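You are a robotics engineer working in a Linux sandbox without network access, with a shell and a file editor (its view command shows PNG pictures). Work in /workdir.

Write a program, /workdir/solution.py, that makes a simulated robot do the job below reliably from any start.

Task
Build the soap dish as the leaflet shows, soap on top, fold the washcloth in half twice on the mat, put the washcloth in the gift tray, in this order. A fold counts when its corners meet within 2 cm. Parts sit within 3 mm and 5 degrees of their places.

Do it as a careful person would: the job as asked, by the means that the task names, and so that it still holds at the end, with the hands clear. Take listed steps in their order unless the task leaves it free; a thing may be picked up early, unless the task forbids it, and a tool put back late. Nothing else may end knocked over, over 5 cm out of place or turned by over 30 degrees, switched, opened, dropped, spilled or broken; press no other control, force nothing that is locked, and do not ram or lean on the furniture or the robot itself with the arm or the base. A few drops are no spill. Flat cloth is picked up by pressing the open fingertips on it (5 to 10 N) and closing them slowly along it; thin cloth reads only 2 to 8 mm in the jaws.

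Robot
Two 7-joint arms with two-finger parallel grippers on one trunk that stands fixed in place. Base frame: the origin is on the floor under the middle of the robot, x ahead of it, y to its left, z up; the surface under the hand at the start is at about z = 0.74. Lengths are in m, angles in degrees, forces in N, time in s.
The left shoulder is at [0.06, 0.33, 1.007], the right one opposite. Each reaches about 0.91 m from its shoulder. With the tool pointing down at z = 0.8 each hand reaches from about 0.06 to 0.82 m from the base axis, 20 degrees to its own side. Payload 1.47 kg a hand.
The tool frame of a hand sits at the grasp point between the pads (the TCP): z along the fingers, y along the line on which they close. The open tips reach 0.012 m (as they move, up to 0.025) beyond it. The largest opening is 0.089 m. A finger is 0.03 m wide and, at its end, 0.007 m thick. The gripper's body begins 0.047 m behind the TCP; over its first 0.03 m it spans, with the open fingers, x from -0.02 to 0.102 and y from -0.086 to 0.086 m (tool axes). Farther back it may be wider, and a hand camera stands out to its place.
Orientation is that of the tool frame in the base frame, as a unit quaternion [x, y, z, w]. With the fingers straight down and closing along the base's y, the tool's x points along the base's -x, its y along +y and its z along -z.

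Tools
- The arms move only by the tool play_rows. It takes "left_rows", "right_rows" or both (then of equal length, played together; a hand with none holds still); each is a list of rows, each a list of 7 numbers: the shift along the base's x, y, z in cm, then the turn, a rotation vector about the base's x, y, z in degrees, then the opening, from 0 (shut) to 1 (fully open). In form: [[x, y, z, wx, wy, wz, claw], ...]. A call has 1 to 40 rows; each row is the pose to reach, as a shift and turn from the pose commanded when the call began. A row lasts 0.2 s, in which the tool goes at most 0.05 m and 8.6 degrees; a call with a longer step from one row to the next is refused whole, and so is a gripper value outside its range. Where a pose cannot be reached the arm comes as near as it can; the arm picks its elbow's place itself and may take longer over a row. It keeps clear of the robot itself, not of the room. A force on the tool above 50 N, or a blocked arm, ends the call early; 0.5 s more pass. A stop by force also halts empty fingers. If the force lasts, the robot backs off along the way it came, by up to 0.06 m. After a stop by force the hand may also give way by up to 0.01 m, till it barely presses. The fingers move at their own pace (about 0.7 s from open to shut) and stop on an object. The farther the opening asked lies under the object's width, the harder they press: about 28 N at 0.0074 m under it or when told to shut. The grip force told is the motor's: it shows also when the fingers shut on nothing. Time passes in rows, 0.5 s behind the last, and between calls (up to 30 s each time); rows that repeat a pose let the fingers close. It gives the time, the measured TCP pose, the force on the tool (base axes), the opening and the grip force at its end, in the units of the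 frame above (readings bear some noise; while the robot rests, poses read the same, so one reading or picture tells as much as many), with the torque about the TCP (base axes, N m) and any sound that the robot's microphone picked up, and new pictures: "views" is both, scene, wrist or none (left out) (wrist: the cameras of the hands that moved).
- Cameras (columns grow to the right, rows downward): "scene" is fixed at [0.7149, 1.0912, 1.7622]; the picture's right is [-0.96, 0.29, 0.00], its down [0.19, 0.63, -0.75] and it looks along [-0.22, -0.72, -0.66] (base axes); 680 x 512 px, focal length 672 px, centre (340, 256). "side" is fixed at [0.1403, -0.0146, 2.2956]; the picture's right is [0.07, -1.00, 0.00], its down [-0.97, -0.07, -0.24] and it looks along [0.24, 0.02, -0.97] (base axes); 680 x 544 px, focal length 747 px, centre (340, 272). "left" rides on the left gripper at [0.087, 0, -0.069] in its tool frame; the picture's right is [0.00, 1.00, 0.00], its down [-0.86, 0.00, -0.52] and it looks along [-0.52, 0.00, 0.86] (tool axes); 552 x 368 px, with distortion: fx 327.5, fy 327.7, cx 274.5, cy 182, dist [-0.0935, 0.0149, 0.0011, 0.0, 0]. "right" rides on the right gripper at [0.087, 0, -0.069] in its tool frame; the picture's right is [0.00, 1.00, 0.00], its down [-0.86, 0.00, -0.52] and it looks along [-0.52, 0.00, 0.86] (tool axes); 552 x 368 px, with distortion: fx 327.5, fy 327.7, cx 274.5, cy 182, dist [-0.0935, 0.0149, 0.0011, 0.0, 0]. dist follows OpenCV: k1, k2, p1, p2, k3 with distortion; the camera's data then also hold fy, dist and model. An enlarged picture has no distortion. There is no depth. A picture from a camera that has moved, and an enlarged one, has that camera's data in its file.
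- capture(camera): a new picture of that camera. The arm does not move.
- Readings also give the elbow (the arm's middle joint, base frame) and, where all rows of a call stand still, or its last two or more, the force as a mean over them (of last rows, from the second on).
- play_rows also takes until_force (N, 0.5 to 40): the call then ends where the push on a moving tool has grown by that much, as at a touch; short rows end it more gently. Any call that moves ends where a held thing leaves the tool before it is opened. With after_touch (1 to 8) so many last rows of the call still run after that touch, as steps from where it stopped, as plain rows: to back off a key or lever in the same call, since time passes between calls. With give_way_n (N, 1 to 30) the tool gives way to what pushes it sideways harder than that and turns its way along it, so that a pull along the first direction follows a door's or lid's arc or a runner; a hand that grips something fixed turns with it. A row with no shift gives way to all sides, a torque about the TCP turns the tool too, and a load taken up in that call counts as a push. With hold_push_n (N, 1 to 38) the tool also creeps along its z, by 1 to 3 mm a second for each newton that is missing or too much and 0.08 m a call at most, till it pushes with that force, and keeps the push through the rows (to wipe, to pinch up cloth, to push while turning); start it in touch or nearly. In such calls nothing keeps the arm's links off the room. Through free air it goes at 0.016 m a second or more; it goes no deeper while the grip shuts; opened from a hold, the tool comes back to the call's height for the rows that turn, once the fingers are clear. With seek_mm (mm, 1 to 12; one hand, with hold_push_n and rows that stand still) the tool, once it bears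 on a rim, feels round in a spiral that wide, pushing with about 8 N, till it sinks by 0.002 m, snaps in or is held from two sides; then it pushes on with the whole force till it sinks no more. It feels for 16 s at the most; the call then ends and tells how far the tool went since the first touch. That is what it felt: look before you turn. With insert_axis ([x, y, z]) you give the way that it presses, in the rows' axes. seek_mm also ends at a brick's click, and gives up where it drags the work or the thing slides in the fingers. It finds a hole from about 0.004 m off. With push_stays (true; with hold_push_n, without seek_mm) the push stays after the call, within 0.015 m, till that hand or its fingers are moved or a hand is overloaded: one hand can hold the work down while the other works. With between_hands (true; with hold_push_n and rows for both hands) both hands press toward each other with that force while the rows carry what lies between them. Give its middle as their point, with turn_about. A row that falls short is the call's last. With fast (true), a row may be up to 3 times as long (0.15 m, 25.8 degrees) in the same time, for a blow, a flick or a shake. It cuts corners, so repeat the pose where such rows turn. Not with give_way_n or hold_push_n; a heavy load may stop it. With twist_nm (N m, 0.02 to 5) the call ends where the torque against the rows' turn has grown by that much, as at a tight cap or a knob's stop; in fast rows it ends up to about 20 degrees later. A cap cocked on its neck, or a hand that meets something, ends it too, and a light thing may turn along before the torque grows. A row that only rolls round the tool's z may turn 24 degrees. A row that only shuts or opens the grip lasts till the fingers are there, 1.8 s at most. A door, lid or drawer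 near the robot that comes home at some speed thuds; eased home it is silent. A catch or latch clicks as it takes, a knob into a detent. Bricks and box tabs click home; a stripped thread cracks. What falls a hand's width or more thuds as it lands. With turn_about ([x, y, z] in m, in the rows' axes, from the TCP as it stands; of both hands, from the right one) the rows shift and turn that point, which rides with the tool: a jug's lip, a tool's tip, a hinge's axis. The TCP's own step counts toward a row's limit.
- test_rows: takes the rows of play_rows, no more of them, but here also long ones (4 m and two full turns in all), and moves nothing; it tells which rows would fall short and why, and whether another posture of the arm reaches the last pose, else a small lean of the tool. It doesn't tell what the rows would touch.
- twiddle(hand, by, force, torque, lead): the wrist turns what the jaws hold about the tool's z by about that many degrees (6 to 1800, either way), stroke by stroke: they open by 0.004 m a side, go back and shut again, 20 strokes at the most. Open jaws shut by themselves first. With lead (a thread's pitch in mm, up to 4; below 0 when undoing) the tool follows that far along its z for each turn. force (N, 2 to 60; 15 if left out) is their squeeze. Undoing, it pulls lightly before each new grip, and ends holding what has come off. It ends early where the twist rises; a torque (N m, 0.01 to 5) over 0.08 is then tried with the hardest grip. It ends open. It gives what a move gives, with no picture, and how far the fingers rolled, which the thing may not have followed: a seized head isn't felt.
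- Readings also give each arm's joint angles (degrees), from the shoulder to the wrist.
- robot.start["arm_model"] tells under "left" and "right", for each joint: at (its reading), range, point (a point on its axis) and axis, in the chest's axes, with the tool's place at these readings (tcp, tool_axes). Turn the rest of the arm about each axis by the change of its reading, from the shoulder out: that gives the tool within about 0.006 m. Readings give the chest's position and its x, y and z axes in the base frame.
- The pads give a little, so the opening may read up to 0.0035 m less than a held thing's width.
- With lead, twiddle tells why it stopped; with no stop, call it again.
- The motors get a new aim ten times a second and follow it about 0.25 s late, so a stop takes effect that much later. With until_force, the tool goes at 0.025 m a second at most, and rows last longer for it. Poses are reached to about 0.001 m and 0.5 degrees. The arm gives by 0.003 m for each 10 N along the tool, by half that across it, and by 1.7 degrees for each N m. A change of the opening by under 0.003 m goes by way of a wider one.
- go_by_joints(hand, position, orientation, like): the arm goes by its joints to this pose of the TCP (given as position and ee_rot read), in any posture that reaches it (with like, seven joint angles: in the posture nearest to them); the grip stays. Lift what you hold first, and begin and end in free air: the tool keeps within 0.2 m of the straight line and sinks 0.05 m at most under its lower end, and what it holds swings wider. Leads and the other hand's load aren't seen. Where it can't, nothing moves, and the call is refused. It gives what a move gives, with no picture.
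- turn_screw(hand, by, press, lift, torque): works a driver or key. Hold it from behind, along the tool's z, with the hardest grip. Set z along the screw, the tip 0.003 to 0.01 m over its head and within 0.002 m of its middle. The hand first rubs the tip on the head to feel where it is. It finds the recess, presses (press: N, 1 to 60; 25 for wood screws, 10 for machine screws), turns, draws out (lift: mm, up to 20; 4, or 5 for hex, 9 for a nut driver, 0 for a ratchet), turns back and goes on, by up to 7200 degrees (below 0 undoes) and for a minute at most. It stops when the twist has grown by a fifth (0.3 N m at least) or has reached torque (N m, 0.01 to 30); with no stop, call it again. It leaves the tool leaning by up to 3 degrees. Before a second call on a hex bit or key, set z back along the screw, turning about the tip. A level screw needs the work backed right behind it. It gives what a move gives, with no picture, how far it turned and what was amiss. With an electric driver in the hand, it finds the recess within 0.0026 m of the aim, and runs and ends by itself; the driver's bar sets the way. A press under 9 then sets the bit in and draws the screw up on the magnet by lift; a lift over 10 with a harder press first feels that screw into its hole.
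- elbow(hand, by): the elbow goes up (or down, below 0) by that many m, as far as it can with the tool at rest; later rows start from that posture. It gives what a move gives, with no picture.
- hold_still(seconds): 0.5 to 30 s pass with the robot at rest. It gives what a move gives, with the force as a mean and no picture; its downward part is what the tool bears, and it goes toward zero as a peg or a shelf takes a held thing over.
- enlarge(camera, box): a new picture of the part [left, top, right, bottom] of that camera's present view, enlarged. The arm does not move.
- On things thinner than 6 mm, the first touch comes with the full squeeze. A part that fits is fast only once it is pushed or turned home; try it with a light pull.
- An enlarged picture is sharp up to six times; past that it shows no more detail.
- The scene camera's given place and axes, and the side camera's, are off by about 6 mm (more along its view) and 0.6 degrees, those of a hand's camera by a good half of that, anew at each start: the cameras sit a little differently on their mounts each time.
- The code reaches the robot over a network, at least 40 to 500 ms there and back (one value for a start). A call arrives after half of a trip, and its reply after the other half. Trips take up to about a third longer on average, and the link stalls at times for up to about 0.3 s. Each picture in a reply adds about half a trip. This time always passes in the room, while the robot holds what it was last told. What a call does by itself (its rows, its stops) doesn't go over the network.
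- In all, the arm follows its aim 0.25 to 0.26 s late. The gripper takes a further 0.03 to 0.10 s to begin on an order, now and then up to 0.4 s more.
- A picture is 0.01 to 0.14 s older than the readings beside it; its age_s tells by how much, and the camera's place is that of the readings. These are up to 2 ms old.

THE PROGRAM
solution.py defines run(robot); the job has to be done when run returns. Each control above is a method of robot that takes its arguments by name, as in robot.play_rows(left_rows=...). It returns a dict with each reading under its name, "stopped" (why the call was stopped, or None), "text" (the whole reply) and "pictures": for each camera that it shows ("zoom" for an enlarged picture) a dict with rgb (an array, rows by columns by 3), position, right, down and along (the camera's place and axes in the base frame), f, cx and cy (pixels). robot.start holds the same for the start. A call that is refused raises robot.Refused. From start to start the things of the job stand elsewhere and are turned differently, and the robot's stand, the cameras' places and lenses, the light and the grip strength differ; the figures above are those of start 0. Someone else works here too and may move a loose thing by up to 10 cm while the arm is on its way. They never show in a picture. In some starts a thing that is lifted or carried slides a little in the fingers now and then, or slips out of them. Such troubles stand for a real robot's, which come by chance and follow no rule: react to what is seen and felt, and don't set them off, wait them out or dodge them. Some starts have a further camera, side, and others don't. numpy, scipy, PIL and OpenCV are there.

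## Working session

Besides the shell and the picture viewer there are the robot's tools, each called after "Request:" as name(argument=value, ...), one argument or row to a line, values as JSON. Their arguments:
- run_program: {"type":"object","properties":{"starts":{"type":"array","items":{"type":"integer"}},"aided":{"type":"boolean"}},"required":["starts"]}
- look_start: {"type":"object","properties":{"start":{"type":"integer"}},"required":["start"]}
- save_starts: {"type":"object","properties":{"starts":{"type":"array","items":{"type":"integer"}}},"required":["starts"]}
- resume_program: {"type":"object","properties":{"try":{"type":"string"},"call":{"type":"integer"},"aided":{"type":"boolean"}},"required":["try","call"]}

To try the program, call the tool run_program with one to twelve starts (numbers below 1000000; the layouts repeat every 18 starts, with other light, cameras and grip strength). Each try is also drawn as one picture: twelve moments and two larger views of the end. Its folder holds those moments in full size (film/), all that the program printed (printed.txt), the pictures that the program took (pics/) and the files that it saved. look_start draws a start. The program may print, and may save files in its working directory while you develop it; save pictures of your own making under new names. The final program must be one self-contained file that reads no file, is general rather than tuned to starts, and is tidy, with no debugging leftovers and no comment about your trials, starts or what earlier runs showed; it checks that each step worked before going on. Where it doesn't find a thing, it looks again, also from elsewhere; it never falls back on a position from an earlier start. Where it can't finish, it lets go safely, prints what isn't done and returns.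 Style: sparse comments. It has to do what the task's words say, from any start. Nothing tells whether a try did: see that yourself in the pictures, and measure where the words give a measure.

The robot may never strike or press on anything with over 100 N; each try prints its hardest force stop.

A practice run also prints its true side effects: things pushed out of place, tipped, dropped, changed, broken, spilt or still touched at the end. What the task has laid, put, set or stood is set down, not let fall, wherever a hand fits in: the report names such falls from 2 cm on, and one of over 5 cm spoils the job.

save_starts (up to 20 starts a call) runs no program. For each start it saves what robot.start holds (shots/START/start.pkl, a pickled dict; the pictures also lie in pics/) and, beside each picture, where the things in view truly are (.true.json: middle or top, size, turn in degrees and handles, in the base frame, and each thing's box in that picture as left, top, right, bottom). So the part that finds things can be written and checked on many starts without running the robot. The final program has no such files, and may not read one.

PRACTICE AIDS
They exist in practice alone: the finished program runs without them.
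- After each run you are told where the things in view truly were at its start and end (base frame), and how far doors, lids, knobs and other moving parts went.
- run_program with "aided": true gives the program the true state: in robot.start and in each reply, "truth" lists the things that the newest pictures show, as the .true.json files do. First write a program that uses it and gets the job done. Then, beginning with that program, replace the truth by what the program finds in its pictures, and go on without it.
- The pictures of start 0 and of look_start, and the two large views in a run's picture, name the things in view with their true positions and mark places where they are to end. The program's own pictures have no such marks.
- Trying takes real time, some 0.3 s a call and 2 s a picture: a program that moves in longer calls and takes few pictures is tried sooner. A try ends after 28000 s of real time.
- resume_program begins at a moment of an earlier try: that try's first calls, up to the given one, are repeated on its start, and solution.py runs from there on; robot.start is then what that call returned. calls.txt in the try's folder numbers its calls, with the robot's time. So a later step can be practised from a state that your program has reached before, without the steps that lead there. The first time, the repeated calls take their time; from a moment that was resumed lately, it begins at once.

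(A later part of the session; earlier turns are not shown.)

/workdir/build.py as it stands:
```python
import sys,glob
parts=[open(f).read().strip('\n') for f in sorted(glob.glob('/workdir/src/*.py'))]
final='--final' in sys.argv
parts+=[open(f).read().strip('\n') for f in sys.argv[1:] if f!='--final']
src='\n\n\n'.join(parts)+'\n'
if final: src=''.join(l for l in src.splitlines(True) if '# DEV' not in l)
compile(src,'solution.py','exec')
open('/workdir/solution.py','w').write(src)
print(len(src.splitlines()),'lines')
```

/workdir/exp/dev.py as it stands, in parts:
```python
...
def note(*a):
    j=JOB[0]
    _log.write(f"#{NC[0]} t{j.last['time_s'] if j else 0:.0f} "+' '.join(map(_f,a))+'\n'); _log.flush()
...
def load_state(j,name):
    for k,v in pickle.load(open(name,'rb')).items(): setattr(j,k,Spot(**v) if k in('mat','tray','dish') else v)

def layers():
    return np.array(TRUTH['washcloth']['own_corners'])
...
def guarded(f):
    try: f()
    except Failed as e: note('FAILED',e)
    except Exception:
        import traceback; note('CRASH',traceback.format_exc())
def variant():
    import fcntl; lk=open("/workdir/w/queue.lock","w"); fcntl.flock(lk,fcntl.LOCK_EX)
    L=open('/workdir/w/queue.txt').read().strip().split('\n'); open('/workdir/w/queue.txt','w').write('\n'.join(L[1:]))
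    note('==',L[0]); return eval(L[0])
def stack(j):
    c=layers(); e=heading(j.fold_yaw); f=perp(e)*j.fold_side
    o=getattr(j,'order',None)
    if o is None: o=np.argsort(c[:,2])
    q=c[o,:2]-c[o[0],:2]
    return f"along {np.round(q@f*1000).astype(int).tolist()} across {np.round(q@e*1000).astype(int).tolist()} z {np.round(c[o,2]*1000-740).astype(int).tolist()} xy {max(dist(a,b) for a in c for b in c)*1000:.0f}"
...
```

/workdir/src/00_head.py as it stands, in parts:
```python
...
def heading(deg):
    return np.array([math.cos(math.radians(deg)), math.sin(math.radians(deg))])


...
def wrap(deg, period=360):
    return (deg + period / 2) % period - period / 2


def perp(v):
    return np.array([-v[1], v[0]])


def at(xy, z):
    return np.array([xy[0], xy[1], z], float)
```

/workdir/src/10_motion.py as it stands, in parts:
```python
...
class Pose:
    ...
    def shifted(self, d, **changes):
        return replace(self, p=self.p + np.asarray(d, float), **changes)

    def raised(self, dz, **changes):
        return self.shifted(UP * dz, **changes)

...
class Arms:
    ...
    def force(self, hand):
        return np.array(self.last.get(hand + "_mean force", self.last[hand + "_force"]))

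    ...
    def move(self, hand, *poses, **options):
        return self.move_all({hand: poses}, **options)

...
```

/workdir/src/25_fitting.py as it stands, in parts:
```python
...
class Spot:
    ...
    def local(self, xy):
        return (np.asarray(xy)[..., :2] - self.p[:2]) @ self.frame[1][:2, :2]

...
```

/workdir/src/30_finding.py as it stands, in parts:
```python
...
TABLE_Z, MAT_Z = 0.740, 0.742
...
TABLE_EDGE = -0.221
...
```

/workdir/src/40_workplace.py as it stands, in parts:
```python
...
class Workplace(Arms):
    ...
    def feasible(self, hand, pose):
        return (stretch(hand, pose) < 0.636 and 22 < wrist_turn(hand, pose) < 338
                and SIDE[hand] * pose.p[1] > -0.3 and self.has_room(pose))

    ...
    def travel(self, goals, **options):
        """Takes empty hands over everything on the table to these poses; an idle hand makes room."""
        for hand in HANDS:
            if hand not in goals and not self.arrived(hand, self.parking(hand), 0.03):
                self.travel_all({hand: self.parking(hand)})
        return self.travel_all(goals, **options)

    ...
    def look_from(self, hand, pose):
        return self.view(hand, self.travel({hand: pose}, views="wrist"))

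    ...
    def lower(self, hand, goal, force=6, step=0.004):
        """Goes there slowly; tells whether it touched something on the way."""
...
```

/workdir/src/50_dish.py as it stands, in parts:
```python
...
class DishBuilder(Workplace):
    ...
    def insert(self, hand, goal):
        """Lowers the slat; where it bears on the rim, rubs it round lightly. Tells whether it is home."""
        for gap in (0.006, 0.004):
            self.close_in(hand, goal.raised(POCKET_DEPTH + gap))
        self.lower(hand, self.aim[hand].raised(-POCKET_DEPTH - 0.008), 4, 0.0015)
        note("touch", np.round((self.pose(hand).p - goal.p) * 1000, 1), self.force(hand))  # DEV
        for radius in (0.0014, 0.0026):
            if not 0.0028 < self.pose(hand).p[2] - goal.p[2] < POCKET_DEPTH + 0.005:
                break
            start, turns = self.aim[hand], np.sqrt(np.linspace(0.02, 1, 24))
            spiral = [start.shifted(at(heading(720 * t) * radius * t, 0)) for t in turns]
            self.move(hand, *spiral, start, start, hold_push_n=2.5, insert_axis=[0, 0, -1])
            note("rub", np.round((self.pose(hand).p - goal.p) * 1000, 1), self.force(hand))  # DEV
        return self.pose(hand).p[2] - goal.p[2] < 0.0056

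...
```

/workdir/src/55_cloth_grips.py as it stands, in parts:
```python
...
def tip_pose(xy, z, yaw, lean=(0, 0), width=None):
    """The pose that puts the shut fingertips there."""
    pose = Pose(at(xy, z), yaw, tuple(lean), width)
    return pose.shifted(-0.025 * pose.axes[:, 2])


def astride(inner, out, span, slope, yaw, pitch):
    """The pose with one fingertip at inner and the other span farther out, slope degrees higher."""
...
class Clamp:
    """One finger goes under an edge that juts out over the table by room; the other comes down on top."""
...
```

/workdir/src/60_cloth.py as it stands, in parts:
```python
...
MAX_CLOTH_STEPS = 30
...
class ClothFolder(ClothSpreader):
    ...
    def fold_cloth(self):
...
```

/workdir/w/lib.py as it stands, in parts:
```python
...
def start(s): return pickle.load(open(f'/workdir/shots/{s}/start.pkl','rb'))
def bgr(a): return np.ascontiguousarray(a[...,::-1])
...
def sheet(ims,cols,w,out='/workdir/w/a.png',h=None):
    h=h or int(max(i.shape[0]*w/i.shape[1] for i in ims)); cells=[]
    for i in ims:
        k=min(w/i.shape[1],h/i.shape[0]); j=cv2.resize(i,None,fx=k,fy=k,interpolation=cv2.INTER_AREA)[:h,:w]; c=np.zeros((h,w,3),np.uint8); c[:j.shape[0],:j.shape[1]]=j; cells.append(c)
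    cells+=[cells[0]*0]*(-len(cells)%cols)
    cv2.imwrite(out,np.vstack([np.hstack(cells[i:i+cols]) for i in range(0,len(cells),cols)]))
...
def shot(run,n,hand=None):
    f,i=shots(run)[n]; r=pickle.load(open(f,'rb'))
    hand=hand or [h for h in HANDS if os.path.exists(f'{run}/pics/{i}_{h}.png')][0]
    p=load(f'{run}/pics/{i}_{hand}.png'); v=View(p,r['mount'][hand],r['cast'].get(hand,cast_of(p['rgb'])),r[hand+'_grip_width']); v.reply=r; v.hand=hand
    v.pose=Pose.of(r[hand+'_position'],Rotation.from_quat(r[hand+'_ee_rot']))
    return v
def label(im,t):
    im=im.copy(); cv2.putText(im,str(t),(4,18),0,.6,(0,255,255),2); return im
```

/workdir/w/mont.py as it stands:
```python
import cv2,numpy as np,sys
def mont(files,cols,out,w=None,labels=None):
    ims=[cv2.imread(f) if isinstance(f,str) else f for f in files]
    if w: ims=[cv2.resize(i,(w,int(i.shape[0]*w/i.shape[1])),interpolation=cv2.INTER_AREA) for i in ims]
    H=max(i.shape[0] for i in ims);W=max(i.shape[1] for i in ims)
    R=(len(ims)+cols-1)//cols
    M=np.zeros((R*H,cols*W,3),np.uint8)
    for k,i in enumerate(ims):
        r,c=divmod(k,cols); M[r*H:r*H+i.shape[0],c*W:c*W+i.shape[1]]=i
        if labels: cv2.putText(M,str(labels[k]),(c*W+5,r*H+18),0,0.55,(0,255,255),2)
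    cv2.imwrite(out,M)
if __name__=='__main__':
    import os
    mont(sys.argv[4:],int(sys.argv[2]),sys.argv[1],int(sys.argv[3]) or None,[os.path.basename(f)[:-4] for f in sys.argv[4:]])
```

```bash
cd /workdir; grep -v TRUE runs/060_start8/log.txt | cut -c1-190
```

```text
#0 t393 == dict(st='051_start8/state189',g=dict(MAX_CLOTH_STEPS=4))
#0 t393 DISH DONE
#1 t394 elbow left -28.74 [-0.3 -23.5 36.2 144.9 24.9 33 -18]
#2 t396 cloth 0.246 <455.4,36.5,756.0 y87.1 s0.00> [0.1518 0.1546] [<525.6,-37.9,756.0 y-43.9 s0.89> <528.5,108.4,756.0 y55.3 s0.66> <386.6,115.9,756.0 y132.6 s1.00> <378.4,-36.1,756.0 y-130
#2 t396 sides 2 [0.142 0.152 0.147 0.146] 0.932
#2 t396 STATE 2 True order [3, 0, 1, 2] along [0, 10, 9, -2] across [0, -2, 3, 5] z [5, 12, 19, 29] xy 13 xyz 25
#2 t396 clamp [[0.3855 0.09397] 177.1 -0.09536] -2.923
#6 t403 push left P<553.1,39.8,756.9 y177.1 l0.0,0.0> P<396.8,37.2,756.9 y190.2 l0.0,0.0> 0.001925
#8 t409 PROBE pushed P<397.2,37.3,758.2 y-170.1 l0.1,0.0> [1.2 -0.6 1.6] 0.0797 along [0, 10, 10, -3] across [0, -9, -7, -9] z [-7, 1, 13, 21] xy 13
#10 t413 cloth 0.238 <346.0,26.9,756.0 y-85.3 s0.00> [0.1474 0.1507] [<423.3,-36.2,756.0 y-37.4 s0.87> <413.7,104.9,756.0 y51.7 s1.00> <273.2,93.4,756.0 y139.4 s0.82> <281.6,-50.4,756.0 y-12
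#10 t413 sides 2 [0.141 0.144 0.142 0.141] 0.9511
#10 t413 STATE 2 True order [3, 0, 1, 2] along [0, 11, 11, -3] across [0, -8, -7, -10] z [-8, -1, 12, 20] xy 14 xyz 30
#10 t413 clamp [[0.275 0.07151] -175.3 0.01507] 4.662
#11 t414 elbow left -25.76 [25.5 -25.4 36 142.2 -9.4 52.1 78.3]
#13 t419 tray <507.4,-411.8,765.6 y303.1 s0.76>
#14 t423 corner <273.2,93.4,756.0 y139.4 s0.82> <271.6,98.5,756.0 y138.3 s0.83>
#18 t429 PROBE under P<307.5,73.7,758.4 y-85.6 l44.8,3.4> [-0.5 0.6 0.6] 0.0847 along [0, 11, 11, -3] across [0, -8, -7, -10] z [-8, -1, 12, 20] xy 14
#20 t433 PROBE shut P<278.9,72.4,768.6 y-85.6 l45.1,3.7> [1.3 -1.4 5.5] 0.0104 along [0, 10, 5, -12] across [0, -9, -12, -16] z [18, 29, 37, 43] xy 23
#24 t448 PROBE laid P<569.8,-403.7,788.3 y-147.2 l0.0,0.0> [-0.5 -2.1 1.6] 0.01 along [0, 9, 2, -16] across [0, 2, 6, 6] z [38, 50, 59, 64] xy 25
#26 t453 cloth 0.252 <540.1,-457.3,756.0 y-56.5 s0.00> [0.1545 0.1568] [<639.0,-484.1,756.0 y-12.8 s0.97> <565.5,-353.3,756.0 y73.1 s0.98> <442.2,-431.2,756.0 y166.8 s0.93> <520.9,-563.7,756
#26 t453 sides 2 [0.15 0.146 0.154 0.142] 0.924
#26 t453 STATE 2 True order [3, 0, 1, 2] along [0, 9, 4, -12] across [0, -4, -6, -6] z [7, 14, 20, 30] xy 21 xyz 26
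#26 t453 ALL DONE
```

```bash
cd /workdir; ls runs/060_start8/pics | grep png | tail -12; cat w/t16.py; grep TRUE runs/060_start8/log.txt | cut -c1-120; python3 - <<'E'
exec(open('/workdir/w/lib.py').read())
ims=[label(bgr(shot('runs/060_start8',n).rgb),n) for n in (8,14,18,20,24,26)]
sheet(ims,3,552)
E
```

```text
230_left.png
232_left.png
238_left.png
240_left.png
244_right.png
245_right.png
249_right.png
251_right.png
256_right.png
258_right.png
exec(open('/workdir/w/lib.py').read())
ims=[]
for a in sys.argv[2:]:
    run,ns=a.split(':'); S=shots('runs/'+run)
    for n in map(int,ns.split(',')):
        n=min(S,key=lambda m:abs(m-n))
        for f in sorted(glob.glob(f'runs/{run}/pics/{S[n][1]}_*.png')): ims.append(label(cv2.imread(f),f'{run[4:]} {n}'))
sheet(ims,int(sys.argv[1]),1650//int(sys.argv[1]))
   TRUE [[386, 117, 752], [390, 116, 759], [392, 105, 769], [387, 107, 745]] open 0.26 top 0.775 d01 4 d23 5 d02 13 d13 
   TRUE [[271, 96, 739], [272, 96, 752], [270, 82, 760], [280, 86, 732]] open 0.25 top 0.779 d01 1 d23 11 d02 14 d13 13 
   TRUE [[569, -356, 754], [564, -357, 760], [551, -366, 770], [564, -364, 747]] open 0.26 top 0.777 d01 5 d23 13 d02 21Traceback (most recent call last):
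  File "<stdin>", line 2, in <module>
  File "<string>", line 51, in shot
KeyError: 'left_grip_width'
```

View /workdir/w/a.png

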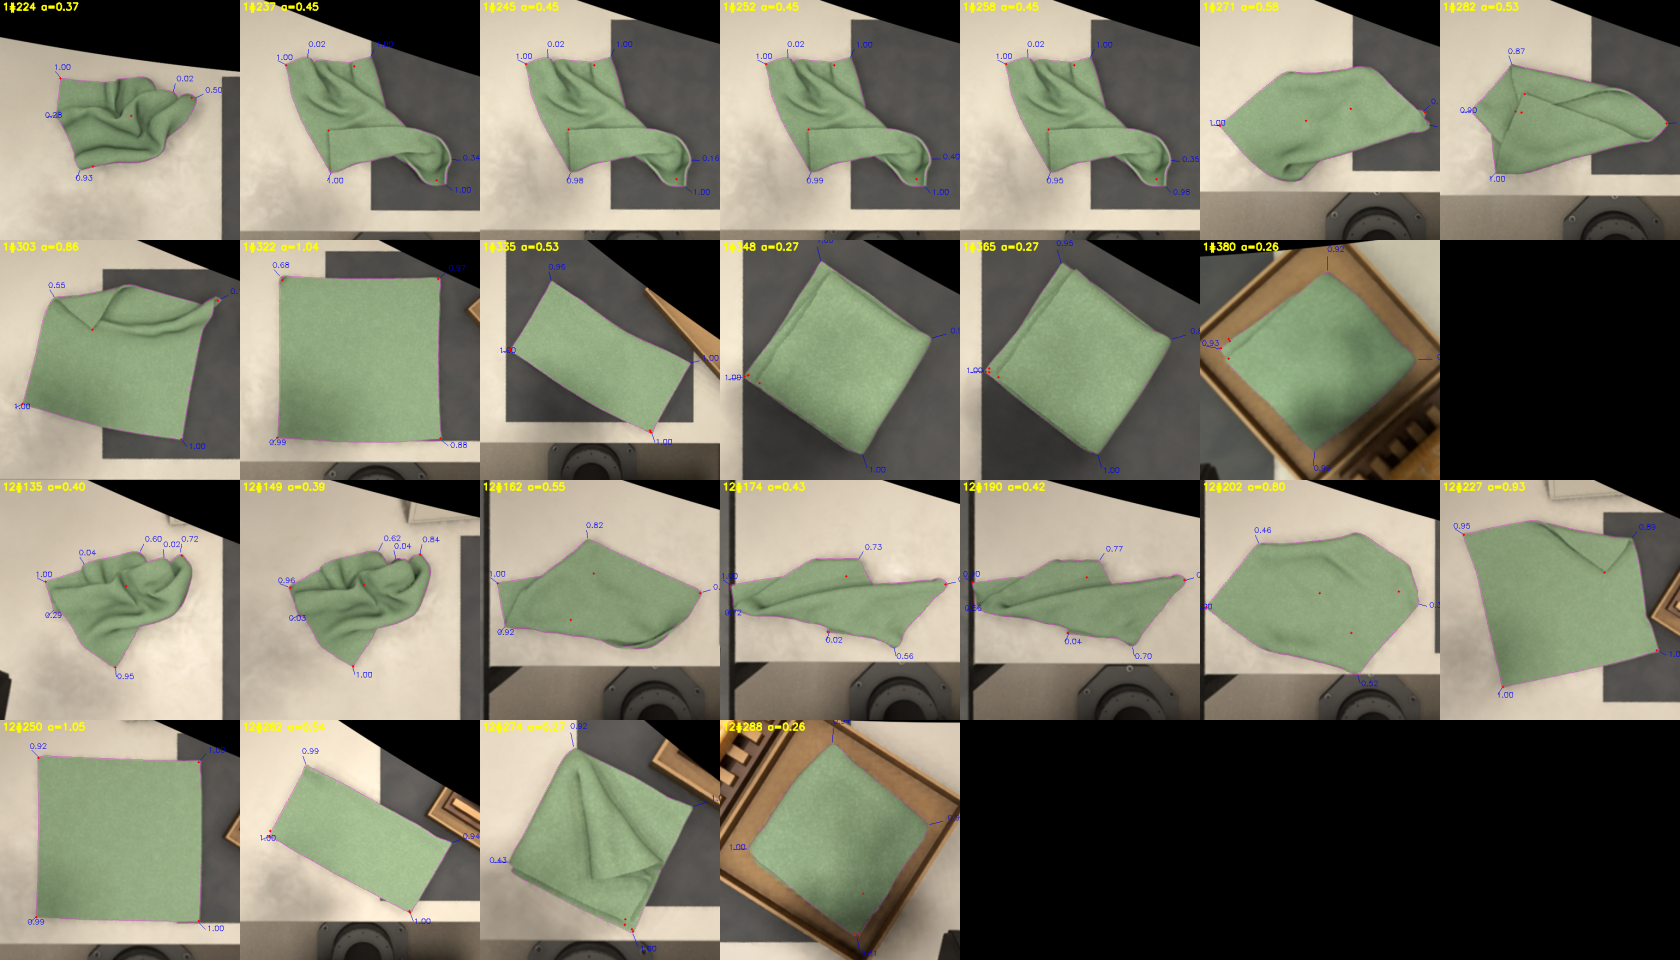

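```bash
cd /workdir; python3 - <<'E'
exec(open('/workdir/w/lib.py').read())
F=sorted(glob.glob('runs/060_start8/pics/*.png'))[-8:]
sheet([label(cv2.imread(f),f[-13:]) for f in F if '244' not in f and '240' not in f],3,552)
E
```

```text
(no output)
```

View /workdir/w/a.png

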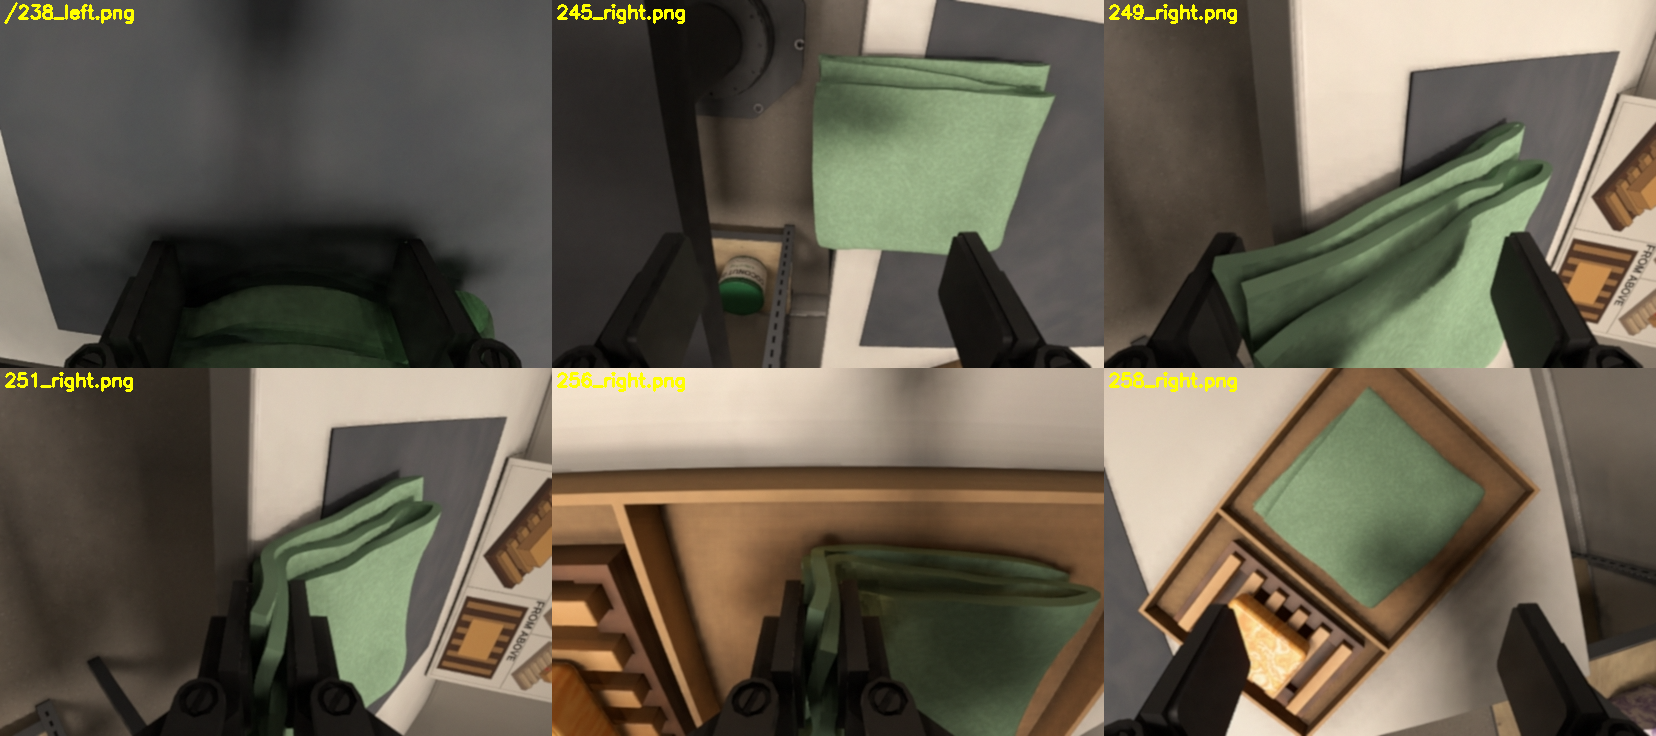

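```bash
cd /workdir; cat > exp/r2.py <<'E'
V={}
def _pose(self, under, z, span=0.085):
    L=V.get('lean',45); lower = at(self.edge - self.out * under, TABLE_Z + z)
    return astride(lower - at(self.out*math.cos(math.radians(L)), -math.sin(math.radians(L))) * span, self.out, span, -L, self.yaw, V.get('pitch',0))
Clamp._pose=_pose
Clamp.bite=property(lambda self:[self._pose(0.014, -0.005, 0.08)] + [self._pose(V.get('deep',0.02), V.get('top',0.008), span) for span in (*np.linspace(0.06, 0, 8), 0)])
def clamp_at(self, corner, yaw, side):
    edge = corner[:2] - side * V.get('inset',0.022) * perp(heading(yaw))
    out = heading(yaw + 180 - V.get('skew',0)); along, across = self.mat.local(self.mat.p[:2] - out)
    return Clamp(edge, out, (TABLE_EDGE - self.mat.local(edge)[0] - 0.015 * abs(across)) / along+V.get('bonus',0))
ClothFolder.clamp_at=clamp_at
def run(robot):
    j=ClothFolder(robot); JOB[0]=j; V.update(variant()); load_state(j,'/workdir/runs/'+V['st']+'.pkl'); note('DISH DONE')
    globals().update(MAX_CLOTH_STEPS=4)
    for t in robot.start.get('truth',[]): TRUTH[t['name']]=t
    j.order=np.argsort(layers()[:,2])
    guarded(lambda: (j.fold_cloth(),note('ALL DONE')))
E
python3 build.py exp/dev.py exp/r2.py; cat > w/queue.txt <<'E'
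dict(st='051_start8/state189',skew=30)
dict(st='051_start8/state189',inset=.034)
dict(st='051_start8/state189',lean=58,top=.004)
E
```

```text
2144 lines
```

Request:
resume_program(
  try="051_start8",
  call=189,
  aided=true,
)

```text
start 8: the program ran to its end; ended at 484 s after 42 calls; force stops 0; side effects: none; picture: runs/061_start8/film.png
truly, at the start (base frame, m): slat middle [0.38, 0.064, 0.75], turned 48.0 degrees; slat middle [0.432, 0.218, 0.748], turned -141.0 degrees; slat middle [0.419, -0.098, 0.75], turned 96.0 degrees; slat middle [0.402, 0.439, 0.748], turned 94.0 degrees; slat middle [0.592, 0.0, 0.75], turned -85.0 degrees; slat middle [0.395, 0.137, 0.75], turned 78.0 degrees; orange soap middle [0.542, -0.467, 0.757], turned 25.0 degrees; washcloth middle [0.58, 0.342, 0.76], its own corners [[0.583, 0.341, 0.743], [0.632, 0.234, 0.743], [0.465, 0.377, 0.743], [0.625, 0.48, 0.744]], 34% lying open; mat top [0.512, -0.04, 0.742], turned 90.0 degrees; gift tray inside top [0.542, -0.467, 0.744], turned -147.0 degrees; soap dish middle [0.452, -0.328, 0.752], turned 33.0 degrees; gift tray middle [0.507, -0.413, 0.752], turned 33.0 degrees
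truly, at the end (base frame, m): slat middle [0.437, -0.338, 0.761], turned 34.0 degrees; slat middle [0.481, -0.309, 0.761], turned -146.0 degrees; slat middle [0.394, -0.367, 0.761], turned 34.0 degrees; slat middle [0.502, -0.295, 0.761], turned 34.0 degrees; slat middle [0.416, -0.352, 0.761], turned -146.0 degrees; slat middle [0.459, -0.323, 0.761], turned 34.0 degrees; orange soap middle [0.449, -0.331, 0.783], turned 34.0 degrees; washcloth middle [0.426, 0.053, 0.76], its own corners [[0.377, 0.007, 0.745], [0.431, -0.095, 0.749], [0.474, 0.05, 0.745], [0.352, 0.023, 0.745]], 34% lying open; mat top [0.512, -0.04, 0.742], turned 90.0 degrees; gift tray inside top [0.542, -0.467, 0.744], turned -147.0 degrees; soap dish middle [0.448, -0.331, 0.752], turned 34.0 degrees; gift tray middle [0.507, -0.413, 0.752], turned 33.0 degrees; leaflet middle [0.864, -0.135, 0.873], turned -93.0 degrees
```

Request:
resume_program(
  try="051_start8",
  call=189,
  aided=true,
)

```text
start 8: the program ran to its end; ended at 455 s after 27 calls; force stops 0; side effects: none; picture: runs/062_start8/film.png
truly, at the start (base frame, m): slat middle [0.38, 0.064, 0.75], turned 48.0 degrees; slat middle [0.432, 0.218, 0.748], turned -141.0 degrees; slat middle [0.419, -0.098, 0.75], turned 96.0 degrees; slat middle [0.402, 0.439, 0.748], turned 94.0 degrees; slat middle [0.592, 0.0, 0.75], turned -85.0 degrees; slat middle [0.395, 0.137, 0.75], turned 78.0 degrees; orange soap middle [0.542, -0.467, 0.757], turned 25.0 degrees; washcloth middle [0.58, 0.342, 0.76], its own corners [[0.583, 0.341, 0.743], [0.632, 0.234, 0.743], [0.465, 0.377, 0.743], [0.625, 0.48, 0.744]], 34% lying open; mat top [0.512, -0.04, 0.742], turned 90.0 degrees; gift tray inside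 top [0.542, -0.467, 0.744], turned -147.0 degrees; soap dish middle [0.452, -0.328, 0.752], turned 33.0 degrees; gift tray middle [0.507, -0.413, 0.752], turned 33.0 degrees
truly, at the end (base frame, m): slat middle [0.437, -0.338, 0.761], turned 34.0 degrees; slat middle [0.481, -0.309, 0.761], turned -146.0 degrees; slat middle [0.394, -0.366, 0.761], turned 34.0 degrees; slat middle [0.502, -0.295, 0.761], turned 34.0 degrees; slat middle [0.416, -0.352, 0.761], turned -146.0 degrees; slat middle [0.459, -0.323, 0.761], turned 34.0 degrees; orange soap middle [0.449, -0.33, 0.783], turned 34.0 degrees; washcloth middle [0.553, -0.45, 0.759], its own corners [[0.58, -0.348, 0.753], [0.576, -0.35, 0.76], [0.561, -0.357, 0.769], [0.579, -0.36, 0.747]], 26% lying open; mat top [0.512, -0.04, 0.742], turned 90.0 degrees; gift tray inside top [0.542, -0.467, 0.744], turned -147.0 degrees; gift tray middle [0.507, -0.413, 0.752], turned 33.0 degrees; soap dish middle [0.448, -0.331, 0.752], turned 34.0 degrees
```

Request:
resume_program(
  try="051_start8",
  call=189,
  aided=true,
)

```text
start 8: the program ran to its end; ended at 515 s after 56 calls; force stops 0; side effects: none; picture: runs/063_start8/film.png
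truly, at the start (base frame, m): slat middle [0.38, 0.064, 0.75], turned 48.0 degrees; slat middle [0.432, 0.218, 0.748], turned -141.0 degrees; slat middle [0.419, -0.098, 0.75], turned 96.0 degrees; slat middle [0.402, 0.439, 0.748], turned 94.0 degrees; slat middle [0.592, 0.0, 0.75], turned -85.0 degrees; slat middle [0.395, 0.137, 0.75], turned 78.0 degrees; orange soap middle [0.542, -0.467, 0.757], turned 25.0 degrees; washcloth middle [0.58, 0.342, 0.76], its own corners [[0.583, 0.341, 0.743], [0.632, 0.234, 0.743], [0.465, 0.377, 0.743], [0.625, 0.48, 0.744]], 34% lying open; mat top [0.512, -0.04, 0.742], turned 90.0 degrees; gift tray inside top [0.542, -0.467, 0.744], turned -147.0 degrees; soap dish middle [0.452, -0.328, 0.752], turned 33.0 degrees; gift tray middle [0.507, -0.413, 0.752], turned 33.0 degrees
truly, at the end (base frame, m): slat middle [0.437, -0.338, 0.761], turned 33.0 degrees; slat middle [0.48, -0.31, 0.761], turned -147.0 degrees; slat middle [0.393, -0.367, 0.761], turned 33.0 degrees; slat middle [0.502, -0.295, 0.761], turned 33.0 degrees; slat middle [0.415, -0.352, 0.761], turned -147.0 degrees; slat middle [0.459, -0.324, 0.761], turned 33.0 degrees; orange soap middle [0.449, -0.331, 0.783], turned 34.0 degrees; washcloth middle [0.466, 0.062, 0.758], its own corners [[0.463, -0.009, 0.745], [0.453, -0.09, 0.745], [0.343, 0.065, 0.745], [0.491, 0.099, 0.775]], 42% lying open; mat top [0.512, -0.04, 0.742], turned 90.0 degrees; gift tray inside top [0.541, -0.467, 0.744], turned -147.0 degrees
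```

```bash
cd /workdir; for r in 061 062 063; do grep -E "==|STATE|PROBE|clamp|TROUBLE|STOP|CRASH|DONE" runs/${r}_start8/log.txt | cut -c1-190; done
```

```text
#0 t393 == dict(st='051_start8/state189',skew=30)
#0 t393 DISH DONE
#2 t396 STATE 2 True order [3, 0, 1, 2] along [0, 10, 9, -2] across [0, -2, 3, 5] z [5, 12, 19, 29] xy 13 xyz 25
#2 t396 clamp [[0.3854 0.09389] 147 -0.1226] -2.982
#8 t409 PROBE pushed P<394.5,37.7,758.6 y-169.8 l0.1,-0.1> [2.6 1.1 2.3] 0.0797 along [0, 9, 10, -6] across [0, -12, -10, -12] z [-12, -4, 8, 17] xy 15
#10 t412 STATE 2 True order [3, 0, 1, 2] along [0, 11, 11, -4] across [0, -10, -9, -13] z [-13, -5, 7, 16] xy 15 xyz 32
#10 t412 clamp [[0.277 0.06932] 156.1 0.008898] 6.132
#17 t425 PROBE pushed P<383.9,39.5,757.9 y-169.6 l0.3,0.0> [1 0.3 1.2] 0.0798 along [0, 11, 10, -7] across [0, -14, -23, -31] z [-34, -33, -23, -17] xy 32
#19 t429 STATE 2 False order [3, 0, 1, 2] along [0, 11, 10, -7] across [0, -14, -25, -33] z [-37, -39, -29, -25] xy 34 xyz 36
#31 t462 STATE 0 False 
#38 t475 STOP stopped in row 6 (left hand): the held thing left the tool; the commanded pose is now the measured one
#0 t393 == dict(st='051_start8/state189',inset=.034)
#0 t393 DISH DONE
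#2 t396 STATE 2 True order [3, 0, 1, 2] along [0, 10, 9, -2] across [0, -2, 3, 5] z [5, 12, 19, 29] xy 13 xyz 25
#2 t396 clamp [[0.3848 0.08191] 177 -0.09466] -2.982
#8 t409 PROBE pushed P<395.7,37.9,758.4 y-169.6 l0.1,-0.2> [0.8 -0.2 1.1] 0.0797 along [0, 9, 10, -5] across [0, -11, -10, -11] z [-10, -2, 10, 19] xy 14
#10 t413 STATE 2 True order [3, 0, 1, 2] along [0, 11, 10, -4] across [0, -9, -8, -12] z [-11, -4, 9, 18] xy 15 xyz 32
#10 t413 clamp [[0.2733 0.05617] -175.8 0.01697] 4.199
#19 t431 PROBE under P<306.2,58.1,758.1 y-85.7 l44.6,3.3> [-0.4 -0.9 -0.8] 0.0849 along [0, 11, 10, -4] across [0, -9, -8, -12] z [-11, -4, 9, 18] xy 15
#21 t435 PROBE shut P<277.3,57.2,768.4 y-85.9 l45.1,3.5> [1.1 -0.3 7.1] 0.0104 along [0, 8, 7, -8] across [0, -7, -6, -12] z [19, 31, 38, 43] xy 16
#25 t449 PROBE laid P<569.8,-403.6,787.9 y-147.0 l0.1,0.0> [-0.4 -2.3 1.9] 0.0101 along [0, 9, 5, -11] across [0, 4, 9, 11] z [38, 54, 59, 64] xy 21
#27 t454 STATE 2 True order [3, 0, 1, 2] along [0, 8, 3, -13] across [0, -9, -10, -13] z [7, 13, 20, 29] xy 21 xyz 29
#27 t454 ALL DONE
#0 t393 == dict(st='051_start8/state189',lean=58,top=.004)
#0 t393 DISH DONE
#2 t396 STATE 2 True order [3, 0, 1, 2] along [0, 10, 9, -2] across [0, -2, 3, 5] z [5, 12, 19, 29] xy 13 xyz 25
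#2 t396 clamp [[0.3854 0.09389] 177 -0.09534] -2.982
#8 t409 PROBE pushed P<396.3,38.0,758.7 y-170.2 l-0.2,-0.1> [0.9 -0.2 1.3] 0.0797 along [0, 10, 9, -6] across [0, -10, -7, -10] z [-9, -1, 11, 20] xy 15
#10 t413 STATE 2 True order [3, 0, 1, 2] along [0, 10, 10, -4] across [0, -9, -8, -12] z [-9, -2, 10, 19] xy 14 xyz 31
#10 t413 clamp [[0.2731 0.06812] -174.6 0.01682] 5.402
#20 t430 PROBE under P<255.0,67.3,782.6 y-84.6 l57.7,5.6> [0.2 -0.7 -0.7] 0.0847 along [0, 10, 10, -4] across [0, -9, -8, -12] z [-9, -2, 10, 19] xy 14
#22 t431 PROBE shut P<255.6,66.7,781.7 y-84.6 l57.7,5.6> [-0.4 -0.7 -0.6] 0.0847 along [0, 10, 10, -4] across [0, -9, -8, -12] z [-9, -2, 10, 19] xy 14
#23 t433 TROUBLE the fingers did not take all four layers flat
#30 t445 STATE 2 True order [3, 0, 1, 2] along [0, 10, 10, -3] across [0, -8, -7, -11] z [-10, -2, 10, 19] xy 13 xyz 31
#30 t445 clamp [[0.2726 0.06854] -174.8 0.01739] 5.231
#40 t462 PROBE under P<256.9,65.5,781.9 y-84.6 l57.7,5.4> [-1.1 1.3 0.1] 0.0848 along [0, 10, 10, -3] across [0, -8, -7, -11] z [-10, -2, 10, 19] xy 13
#42 t467 PROBE shut P<272.6,70.1,761.9 y-84.9 l58.5,5.2> [0.8 -2.2 7.5] 0.0126 along [0, 9, 5, -8] across [0, 0, -26, -32] z [1, 3, 22, 33] xy 36
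#46 t481 PROBE laid P<567.5,-401.7,789.6 y-147.0 l0.1,0.0> [-0.3 1 0.4] 0.0086 along [0, 129, 125, 108] across [0, -40, -34, -35] z [7, 24, 56, 65] xy 135
#48 t486 STATE 2 False order [3, 0, 1, 2] along [0, 130, 124, 105] across [0, -72, -75, -76] z [7, 7, 27, 37] xy 149 xyz 149
```

```bash
cd /workdir
cat > exp/r3.py <<'E'
def absolute(j,ref):
    c=layers()[j.order]; e=heading(j.fold_yaw); f=perp(e)*j.fold_side; d=(c-ref)[:,:2]
    return f"moved along {np.round(d@f*1000).astype(int).tolist()} across {np.round(d@e*1000).astype(int).tolist()}"
def stroke(j,h,inside,delta,force,hold=False):
    ref=layers()[j.order].copy(); e=heading(j.fold_yaw); f=perp(e)*j.fold_side
    xy=ref[1,:2]-f*inside[0]+e*inside[1]; d=at(f*delta[0]+e*delta[1],0)
    yaw=min((j.fold_yaw+90*k for k in range(4)),key=lambda y:abs(wrap(y-j.fold_yaw+90*j.fold_side+180)))
    p=tip_pose(xy,0.785,yaw,width=0.0)
    if not j.feasible(h,p): p=replace(p,yaw=yaw+180)
    j.travel({h:p}); j.lower(h,p.raised(-0.035),force,0.003); a=j.aim[h]; fo=j.force(h)
    j.move(h,a.shifted(d),a.shifted(d),step=0.003,**({'hold_push_n':force} if hold else {})); f2=j.force(h)
    j.move(h,j.aim[h].raised(0.03),step=0.006)
    j.look_from(h,tip_pose(ref[1,:2]+0.04*f,0.83,yaw,width=0.085))
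    note('STROKE',inside,delta,force,hold,'z',(a.p[2]-.025-.74)*1000,fo,f2,'\n    ',absolute(j,ref),'|',stack(j))
def run(robot):
    j=ClothFolder(robot); JOB[0]=j; V=variant(); load_state(j,'/workdir/runs/'+V['st']+'.pkl'); note('DISH DONE')
    globals().update(MAX_CLOTH_STEPS=4)
    for t in robot.start.get('truth',[]): TRUTH[t['name']]=t
    j.order=np.argsort(layers()[:,2])
    def f():
        if V.get('full'): j.fold_cloth()
        for s in V['S']: stroke(j,'right',*s)
    guarded(f)
E
python3 build.py exp/dev.py exp/r3.py; cat > w/queue.txt <<'E'
dict(st='051_start8/state189',full=1,S=[((.045,.035),(.008,.004),2),((.045,.035),(.008,.004),2),((.045,.035),(-.008,0),2),((.045,.035),(.008,0),4),((.045,.035),(0,-.008),2),((.045,.035),(0,.008),2),((.075,.06),(.008,0),2)])
E
```

```text
2150 lines
```

Request:
resume_program(
  try="051_start8",
  call=189,
  aided=true,
)

```text
start 8: the program ran to its end; ended at 472 s after 38 calls; force stops 0; side effects: none; picture: runs/064_start8/film.png
truly, at the start (base frame, m): slat middle [0.38, 0.064, 0.75], turned 48.0 degrees; slat middle [0.432, 0.218, 0.748], turned -141.0 degrees; slat middle [0.419, -0.098, 0.75], turned 96.0 degrees; slat middle [0.402, 0.439, 0.748], turned 94.0 degrees; slat middle [0.592, 0.0, 0.75], turned -85.0 degrees; slat middle [0.395, 0.137, 0.75], turned 78.0 degrees; orange soap middle [0.542, -0.467, 0.757], turned 25.0 degrees; washcloth middle [0.58, 0.342, 0.76], its own corners [[0.583, 0.341, 0.743], [0.632, 0.234, 0.743], [0.465, 0.377, 0.743], [0.625, 0.48, 0.744]], 34% lying open; mat top [0.512, -0.04, 0.742], turned 90.0 degrees; gift tray inside top [0.542, -0.467, 0.744], turned -147.0 degrees; soap dish middle [0.452, -0.328, 0.752], turned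 33.0 degrees; gift tray middle [0.507, -0.413, 0.752], turned 33.0 degrees
truly, at the end (base frame, m): slat middle [0.437, -0.338, 0.761], turned 34.0 degrees; slat middle [0.481, -0.309, 0.761], turned -146.0 degrees; slat middle [0.394, -0.367, 0.761], turned 34.0 degrees; slat middle [0.502, -0.295, 0.761], turned 34.0 degrees; slat middle [0.416, -0.352, 0.761], turned -146.0 degrees; slat middle [0.459, -0.323, 0.761], turned 34.0 degrees; orange soap middle [0.449, -0.331, 0.783], turned 34.0 degrees; washcloth middle [0.414, 0.114, 0.757], its own corners [[0.376, 0.008, 0.745], [0.402, 0.033, 0.745], [0.399, 0.06, 0.745], [0.345, 0.015, 0.748]], 27% lying open; mat top [0.512, -0.04, 0.742], turned 90.0 degrees; gift tray inside top [0.542, -0.467, 0.744], turned -147.0 degrees
```

```bash
cd /workdir; for r in 064; do grep -E "==|STATE|PROBE|clamp|TROUBLE|STOP|CRASH|DONE|STROKE|moved|FAIL" runs/${r}_start8/log.txt | cut -c1-190; done
```

```text
#0 t393 == dict(st='051_start8/state189',full=1,S=[((.045,.035),(.008,.004),2),((.045,.035),(.008,.004),2),((.045,.035),(-.008,0),2),((.045,.035),(.008,0),4),((.045,.035),(0,-.008),2),((.045
#0 t393 DISH DONE
#2 t396 STATE 2 True order [3, 0, 1, 2] along [0, 10, 9, -2] across [0, -2, 3, 5] z [5, 12, 19, 29] xy 13 xyz 25
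#2 t396 clamp [[0.3855 0.09397] 177.1 -0.09536] -2.923
#9 t410 PROBE pushed P<397.1,37.3,758.9 y-169.7 l0.1,-0.2> [3.1 0.2 1.7] 0.0797 along [0, 9, 9, -4] across [0, -8, -5, -7] z [-7, 1, 13, 22] xy 13
#11 t414 STATE 2 True order [3, 0, 1, 2] along [0, 10, 10, -3] across [0, -8, -6, -9] z [-8, 0, 12, 21] xy 13 xyz 31
#11 t414 clamp [[0.2766 0.07111] -175 0.01335] 5.027
#18 t426 PROBE pushed P<392.3,39.5,759.3 y-169.8 l0.1,-0.2> [1.3 -0.6 0.3] 0.0794 along [0, 11, 10, -5] across [0, -9, -8, -13] z [-11, -4, 8, 16] xy 16
#20 t430 STATE 2 True order [3, 0, 1, 2] along [0, 10, 10, -5] across [0, -10, -11, -17] z [-13, -7, 5, 12] xy 17 xyz 30
#20 t430 clamp [[0.2747 0.06994] -172.9 0.01482] 7.14
#26 t441 PROBE pushed P<378.6,33.5,758.6 y-169.6 l0.2,-0.1> [0 0 0.3] 0.0797 along [0, 10, 9, -7] across [0, -13, -22, -32] z [-27, -34, -27, -28] xy 33
#28 t445 STATE 2 False order [3, 0, 1, 2] along [0, 10, 9, -7] across [0, -13, -23, -33] z [-27, -34, -27, -28] xy 34 xyz 34
#38 t472 FAILED the washcloth does not come out right
```

```bash
cd /workdir; cat > w/queue.txt <<'E'
dict(st='051_start8/state189',S=[((.045,.035),(-.008,0),2),((.045,.035),(.008,0),2),((.045,.035),(.008,0),2),((.045,.035),(-.008,0),4),((.045,.035),(.008,0),4),((.045,.035),(0,-.008),2),((.045,.035),(0,.008),2),((.075,.06),(-.008,0),2),((.075,.06),(.008,0),2)])
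E
```

```text
(no output)
```

Request:
resume_program(
  try="051_start8",
  call=189,
  aided=true,
)

```text
start 8: the program ran to its end; ended at 492 s after 49 calls; force stops 0; side effects: none; picture: runs/065_start8/film.png
truly, at the start (base frame, m): slat middle [0.38, 0.064, 0.75], turned 48.0 degrees; slat middle [0.432, 0.218, 0.748], turned -141.0 degrees; slat middle [0.419, -0.098, 0.75], turned 96.0 degrees; slat middle [0.402, 0.439, 0.748], turned 94.0 degrees; slat middle [0.592, 0.0, 0.75], turned -85.0 degrees; slat middle [0.395, 0.137, 0.75], turned 78.0 degrees; orange soap middle [0.542, -0.467, 0.757], turned 25.0 degrees; washcloth middle [0.58, 0.342, 0.76], its own corners [[0.583, 0.341, 0.743], [0.632, 0.234, 0.743], [0.465, 0.377, 0.743], [0.625, 0.48, 0.744]], 34% lying open; mat top [0.512, -0.04, 0.742], turned 90.0 degrees; gift tray inside top [0.542, -0.467, 0.744], turned -147.0 degrees; soap dish middle [0.452, -0.328, 0.752], turned 33.0 degrees; gift tray middle [0.507, -0.413, 0.752], turned 33.0 degrees
truly, at the end (base frame, m): slat middle [0.437, -0.338, 0.761], turned 34.0 degrees; slat middle [0.481, -0.309, 0.761], turned -146.0 degrees; slat middle [0.394, -0.367, 0.761], turned 34.0 degrees; slat middle [0.502, -0.295, 0.761], turned 34.0 degrees; slat middle [0.416, -0.352, 0.761], turned -146.0 degrees; slat middle [0.459, -0.323, 0.761], turned 34.0 degrees; orange soap middle [0.449, -0.331, 0.783], turned 34.0 degrees; washcloth middle [0.45, 0.039, 0.755], its own corners [[0.383, 0.121, 0.751], [0.385, 0.115, 0.759], [0.385, 0.101, 0.766], [0.387, 0.108, 0.745]], 27% lying open; mat top [0.512, -0.04, 0.742], turned 90.0 degrees; gift tray inside top [0.542, -0.467, 0.744], turned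 -147.0 degrees
```

```bash
cd /workdir; for r in 065; do grep -E "STATE|PROBE|clamp|TROUBLE|STOP|CRASH|DONE|STROKE|moved|FAIL" runs/${r}_start8/log.txt | cut -c1-190; done; python3 - <<'E'
exec(open('/workdir/w/lib.py').read())
F=sorted(glob.glob('runs/065_start8/pics/*.png'))[-9:]
sheet([label(cv2.imread(f),f[-13:]) for f in F],3,552)
E
```

```text
#0 t393 DISH DONE
#8 t409 STROKE [0.045 0.035] [-0.008 0] 2 False z 17 [0.8 0.3 1.9] [0.1 1.5 1.3] 
     moved along [1, -3, -5, -6] across [0, -1, 0, -3] | along [0, 6, 3, -9] across [0, -2, 3, 2] z [5, 12, 19, 27] xy 16
#14 t421 STROKE [0.045 0.035] [0.008 0] 2 False z 17.2 [-0.6 -0.6 2.3] [0.7 -0.7 1.7] 
     moved along [0, 3, 4, 5] across [0, 0, -1, -1] | along [0, 9, 7, -4] across [0, -2, 2, 1] z [5, 11, 19, 27] xy 13
#19 t431 STROKE [0.045 0.035] [0.008 0] 2 False z 16.9 [-1.1 -1.1 2] [0.5 -1.8 2.7] 
     moved along [-1, 7, 6, 5] across [0, 1, 0, 0] | along [0, 17, 14, 2] across [0, -2, 1, 1] z [5, 11, 19, 26] xy 17
#24 t441 STROKE [0.045 0.035] [-0.008 0] 4 False z 15.8 [-0.6 -1.2 2.1] [0 2.8 3.3] 
     moved along [1, -4, -6, -5] across [0, -1, 0, 0] | along [0, 12, 7, -4] across [0, -3, 2, 1] z [5, 11, 18, 26] xy 16
#29 t451 STROKE [0.045 0.035] [0.008 0] 4 False z 16 [-1.9 -0.6 1.8] [-0.7 -3.4 3.2] 
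     moved along [-1, 3, 5, 4] across [0, 1, 1, 1] | along [0, 16, 13, 1] across [0, -2, 2, 2] z [5, 11, 19, 26] xy 16
#34 t461 STROKE [0.045 0.035] [0 -0.008] 2 False z 16.9 [-0.6 1 2] [2.1 -0.5 2.4] 
     moved along [0, -2, -2, -2] across [0, -6, -8, -9] | along [0, 14, 11, -1] across [0, -8, -6, -7] z [5, 11, 19, 26] xy 16
#39 t471 STROKE [0.045 0.035] [0 0.008] 2 False z 16.8 [-0.4 -0.6 2] [-2.4 1 3.2] 
     moved along [1, 0, -1, 0] across [0, 3, 5, 7] | along [0, 13, 9, -2] across [0, -5, 0, 0] z [5, 11, 19, 26] xy 16
#44 t481 STROKE [0.075 0.06] [-0.008 0] 2 False z 16.4 [-0.1 -0.2 2.4] [0.5 1.6 2.3] 
     moved along [0, 0, -3, -5] across [0, 1, 0, 0] | along [0, 13, 6, -7] across [0, -4, 0, 0] z [5, 11, 19, 26] xy 20
#49 t492 STROKE [0.075 0.06] [0.008 0] 2 False z 16.7 [-0.4 -0.3 1.8] [0.6 -1.6 1.4] 
     moved along [0, 0, 1, 0] across [0, -1, -2, -2] | along [0, 13, 7, -7] across [0, -5, -2, -2] z [5, 11, 19, 26] xy 20
```

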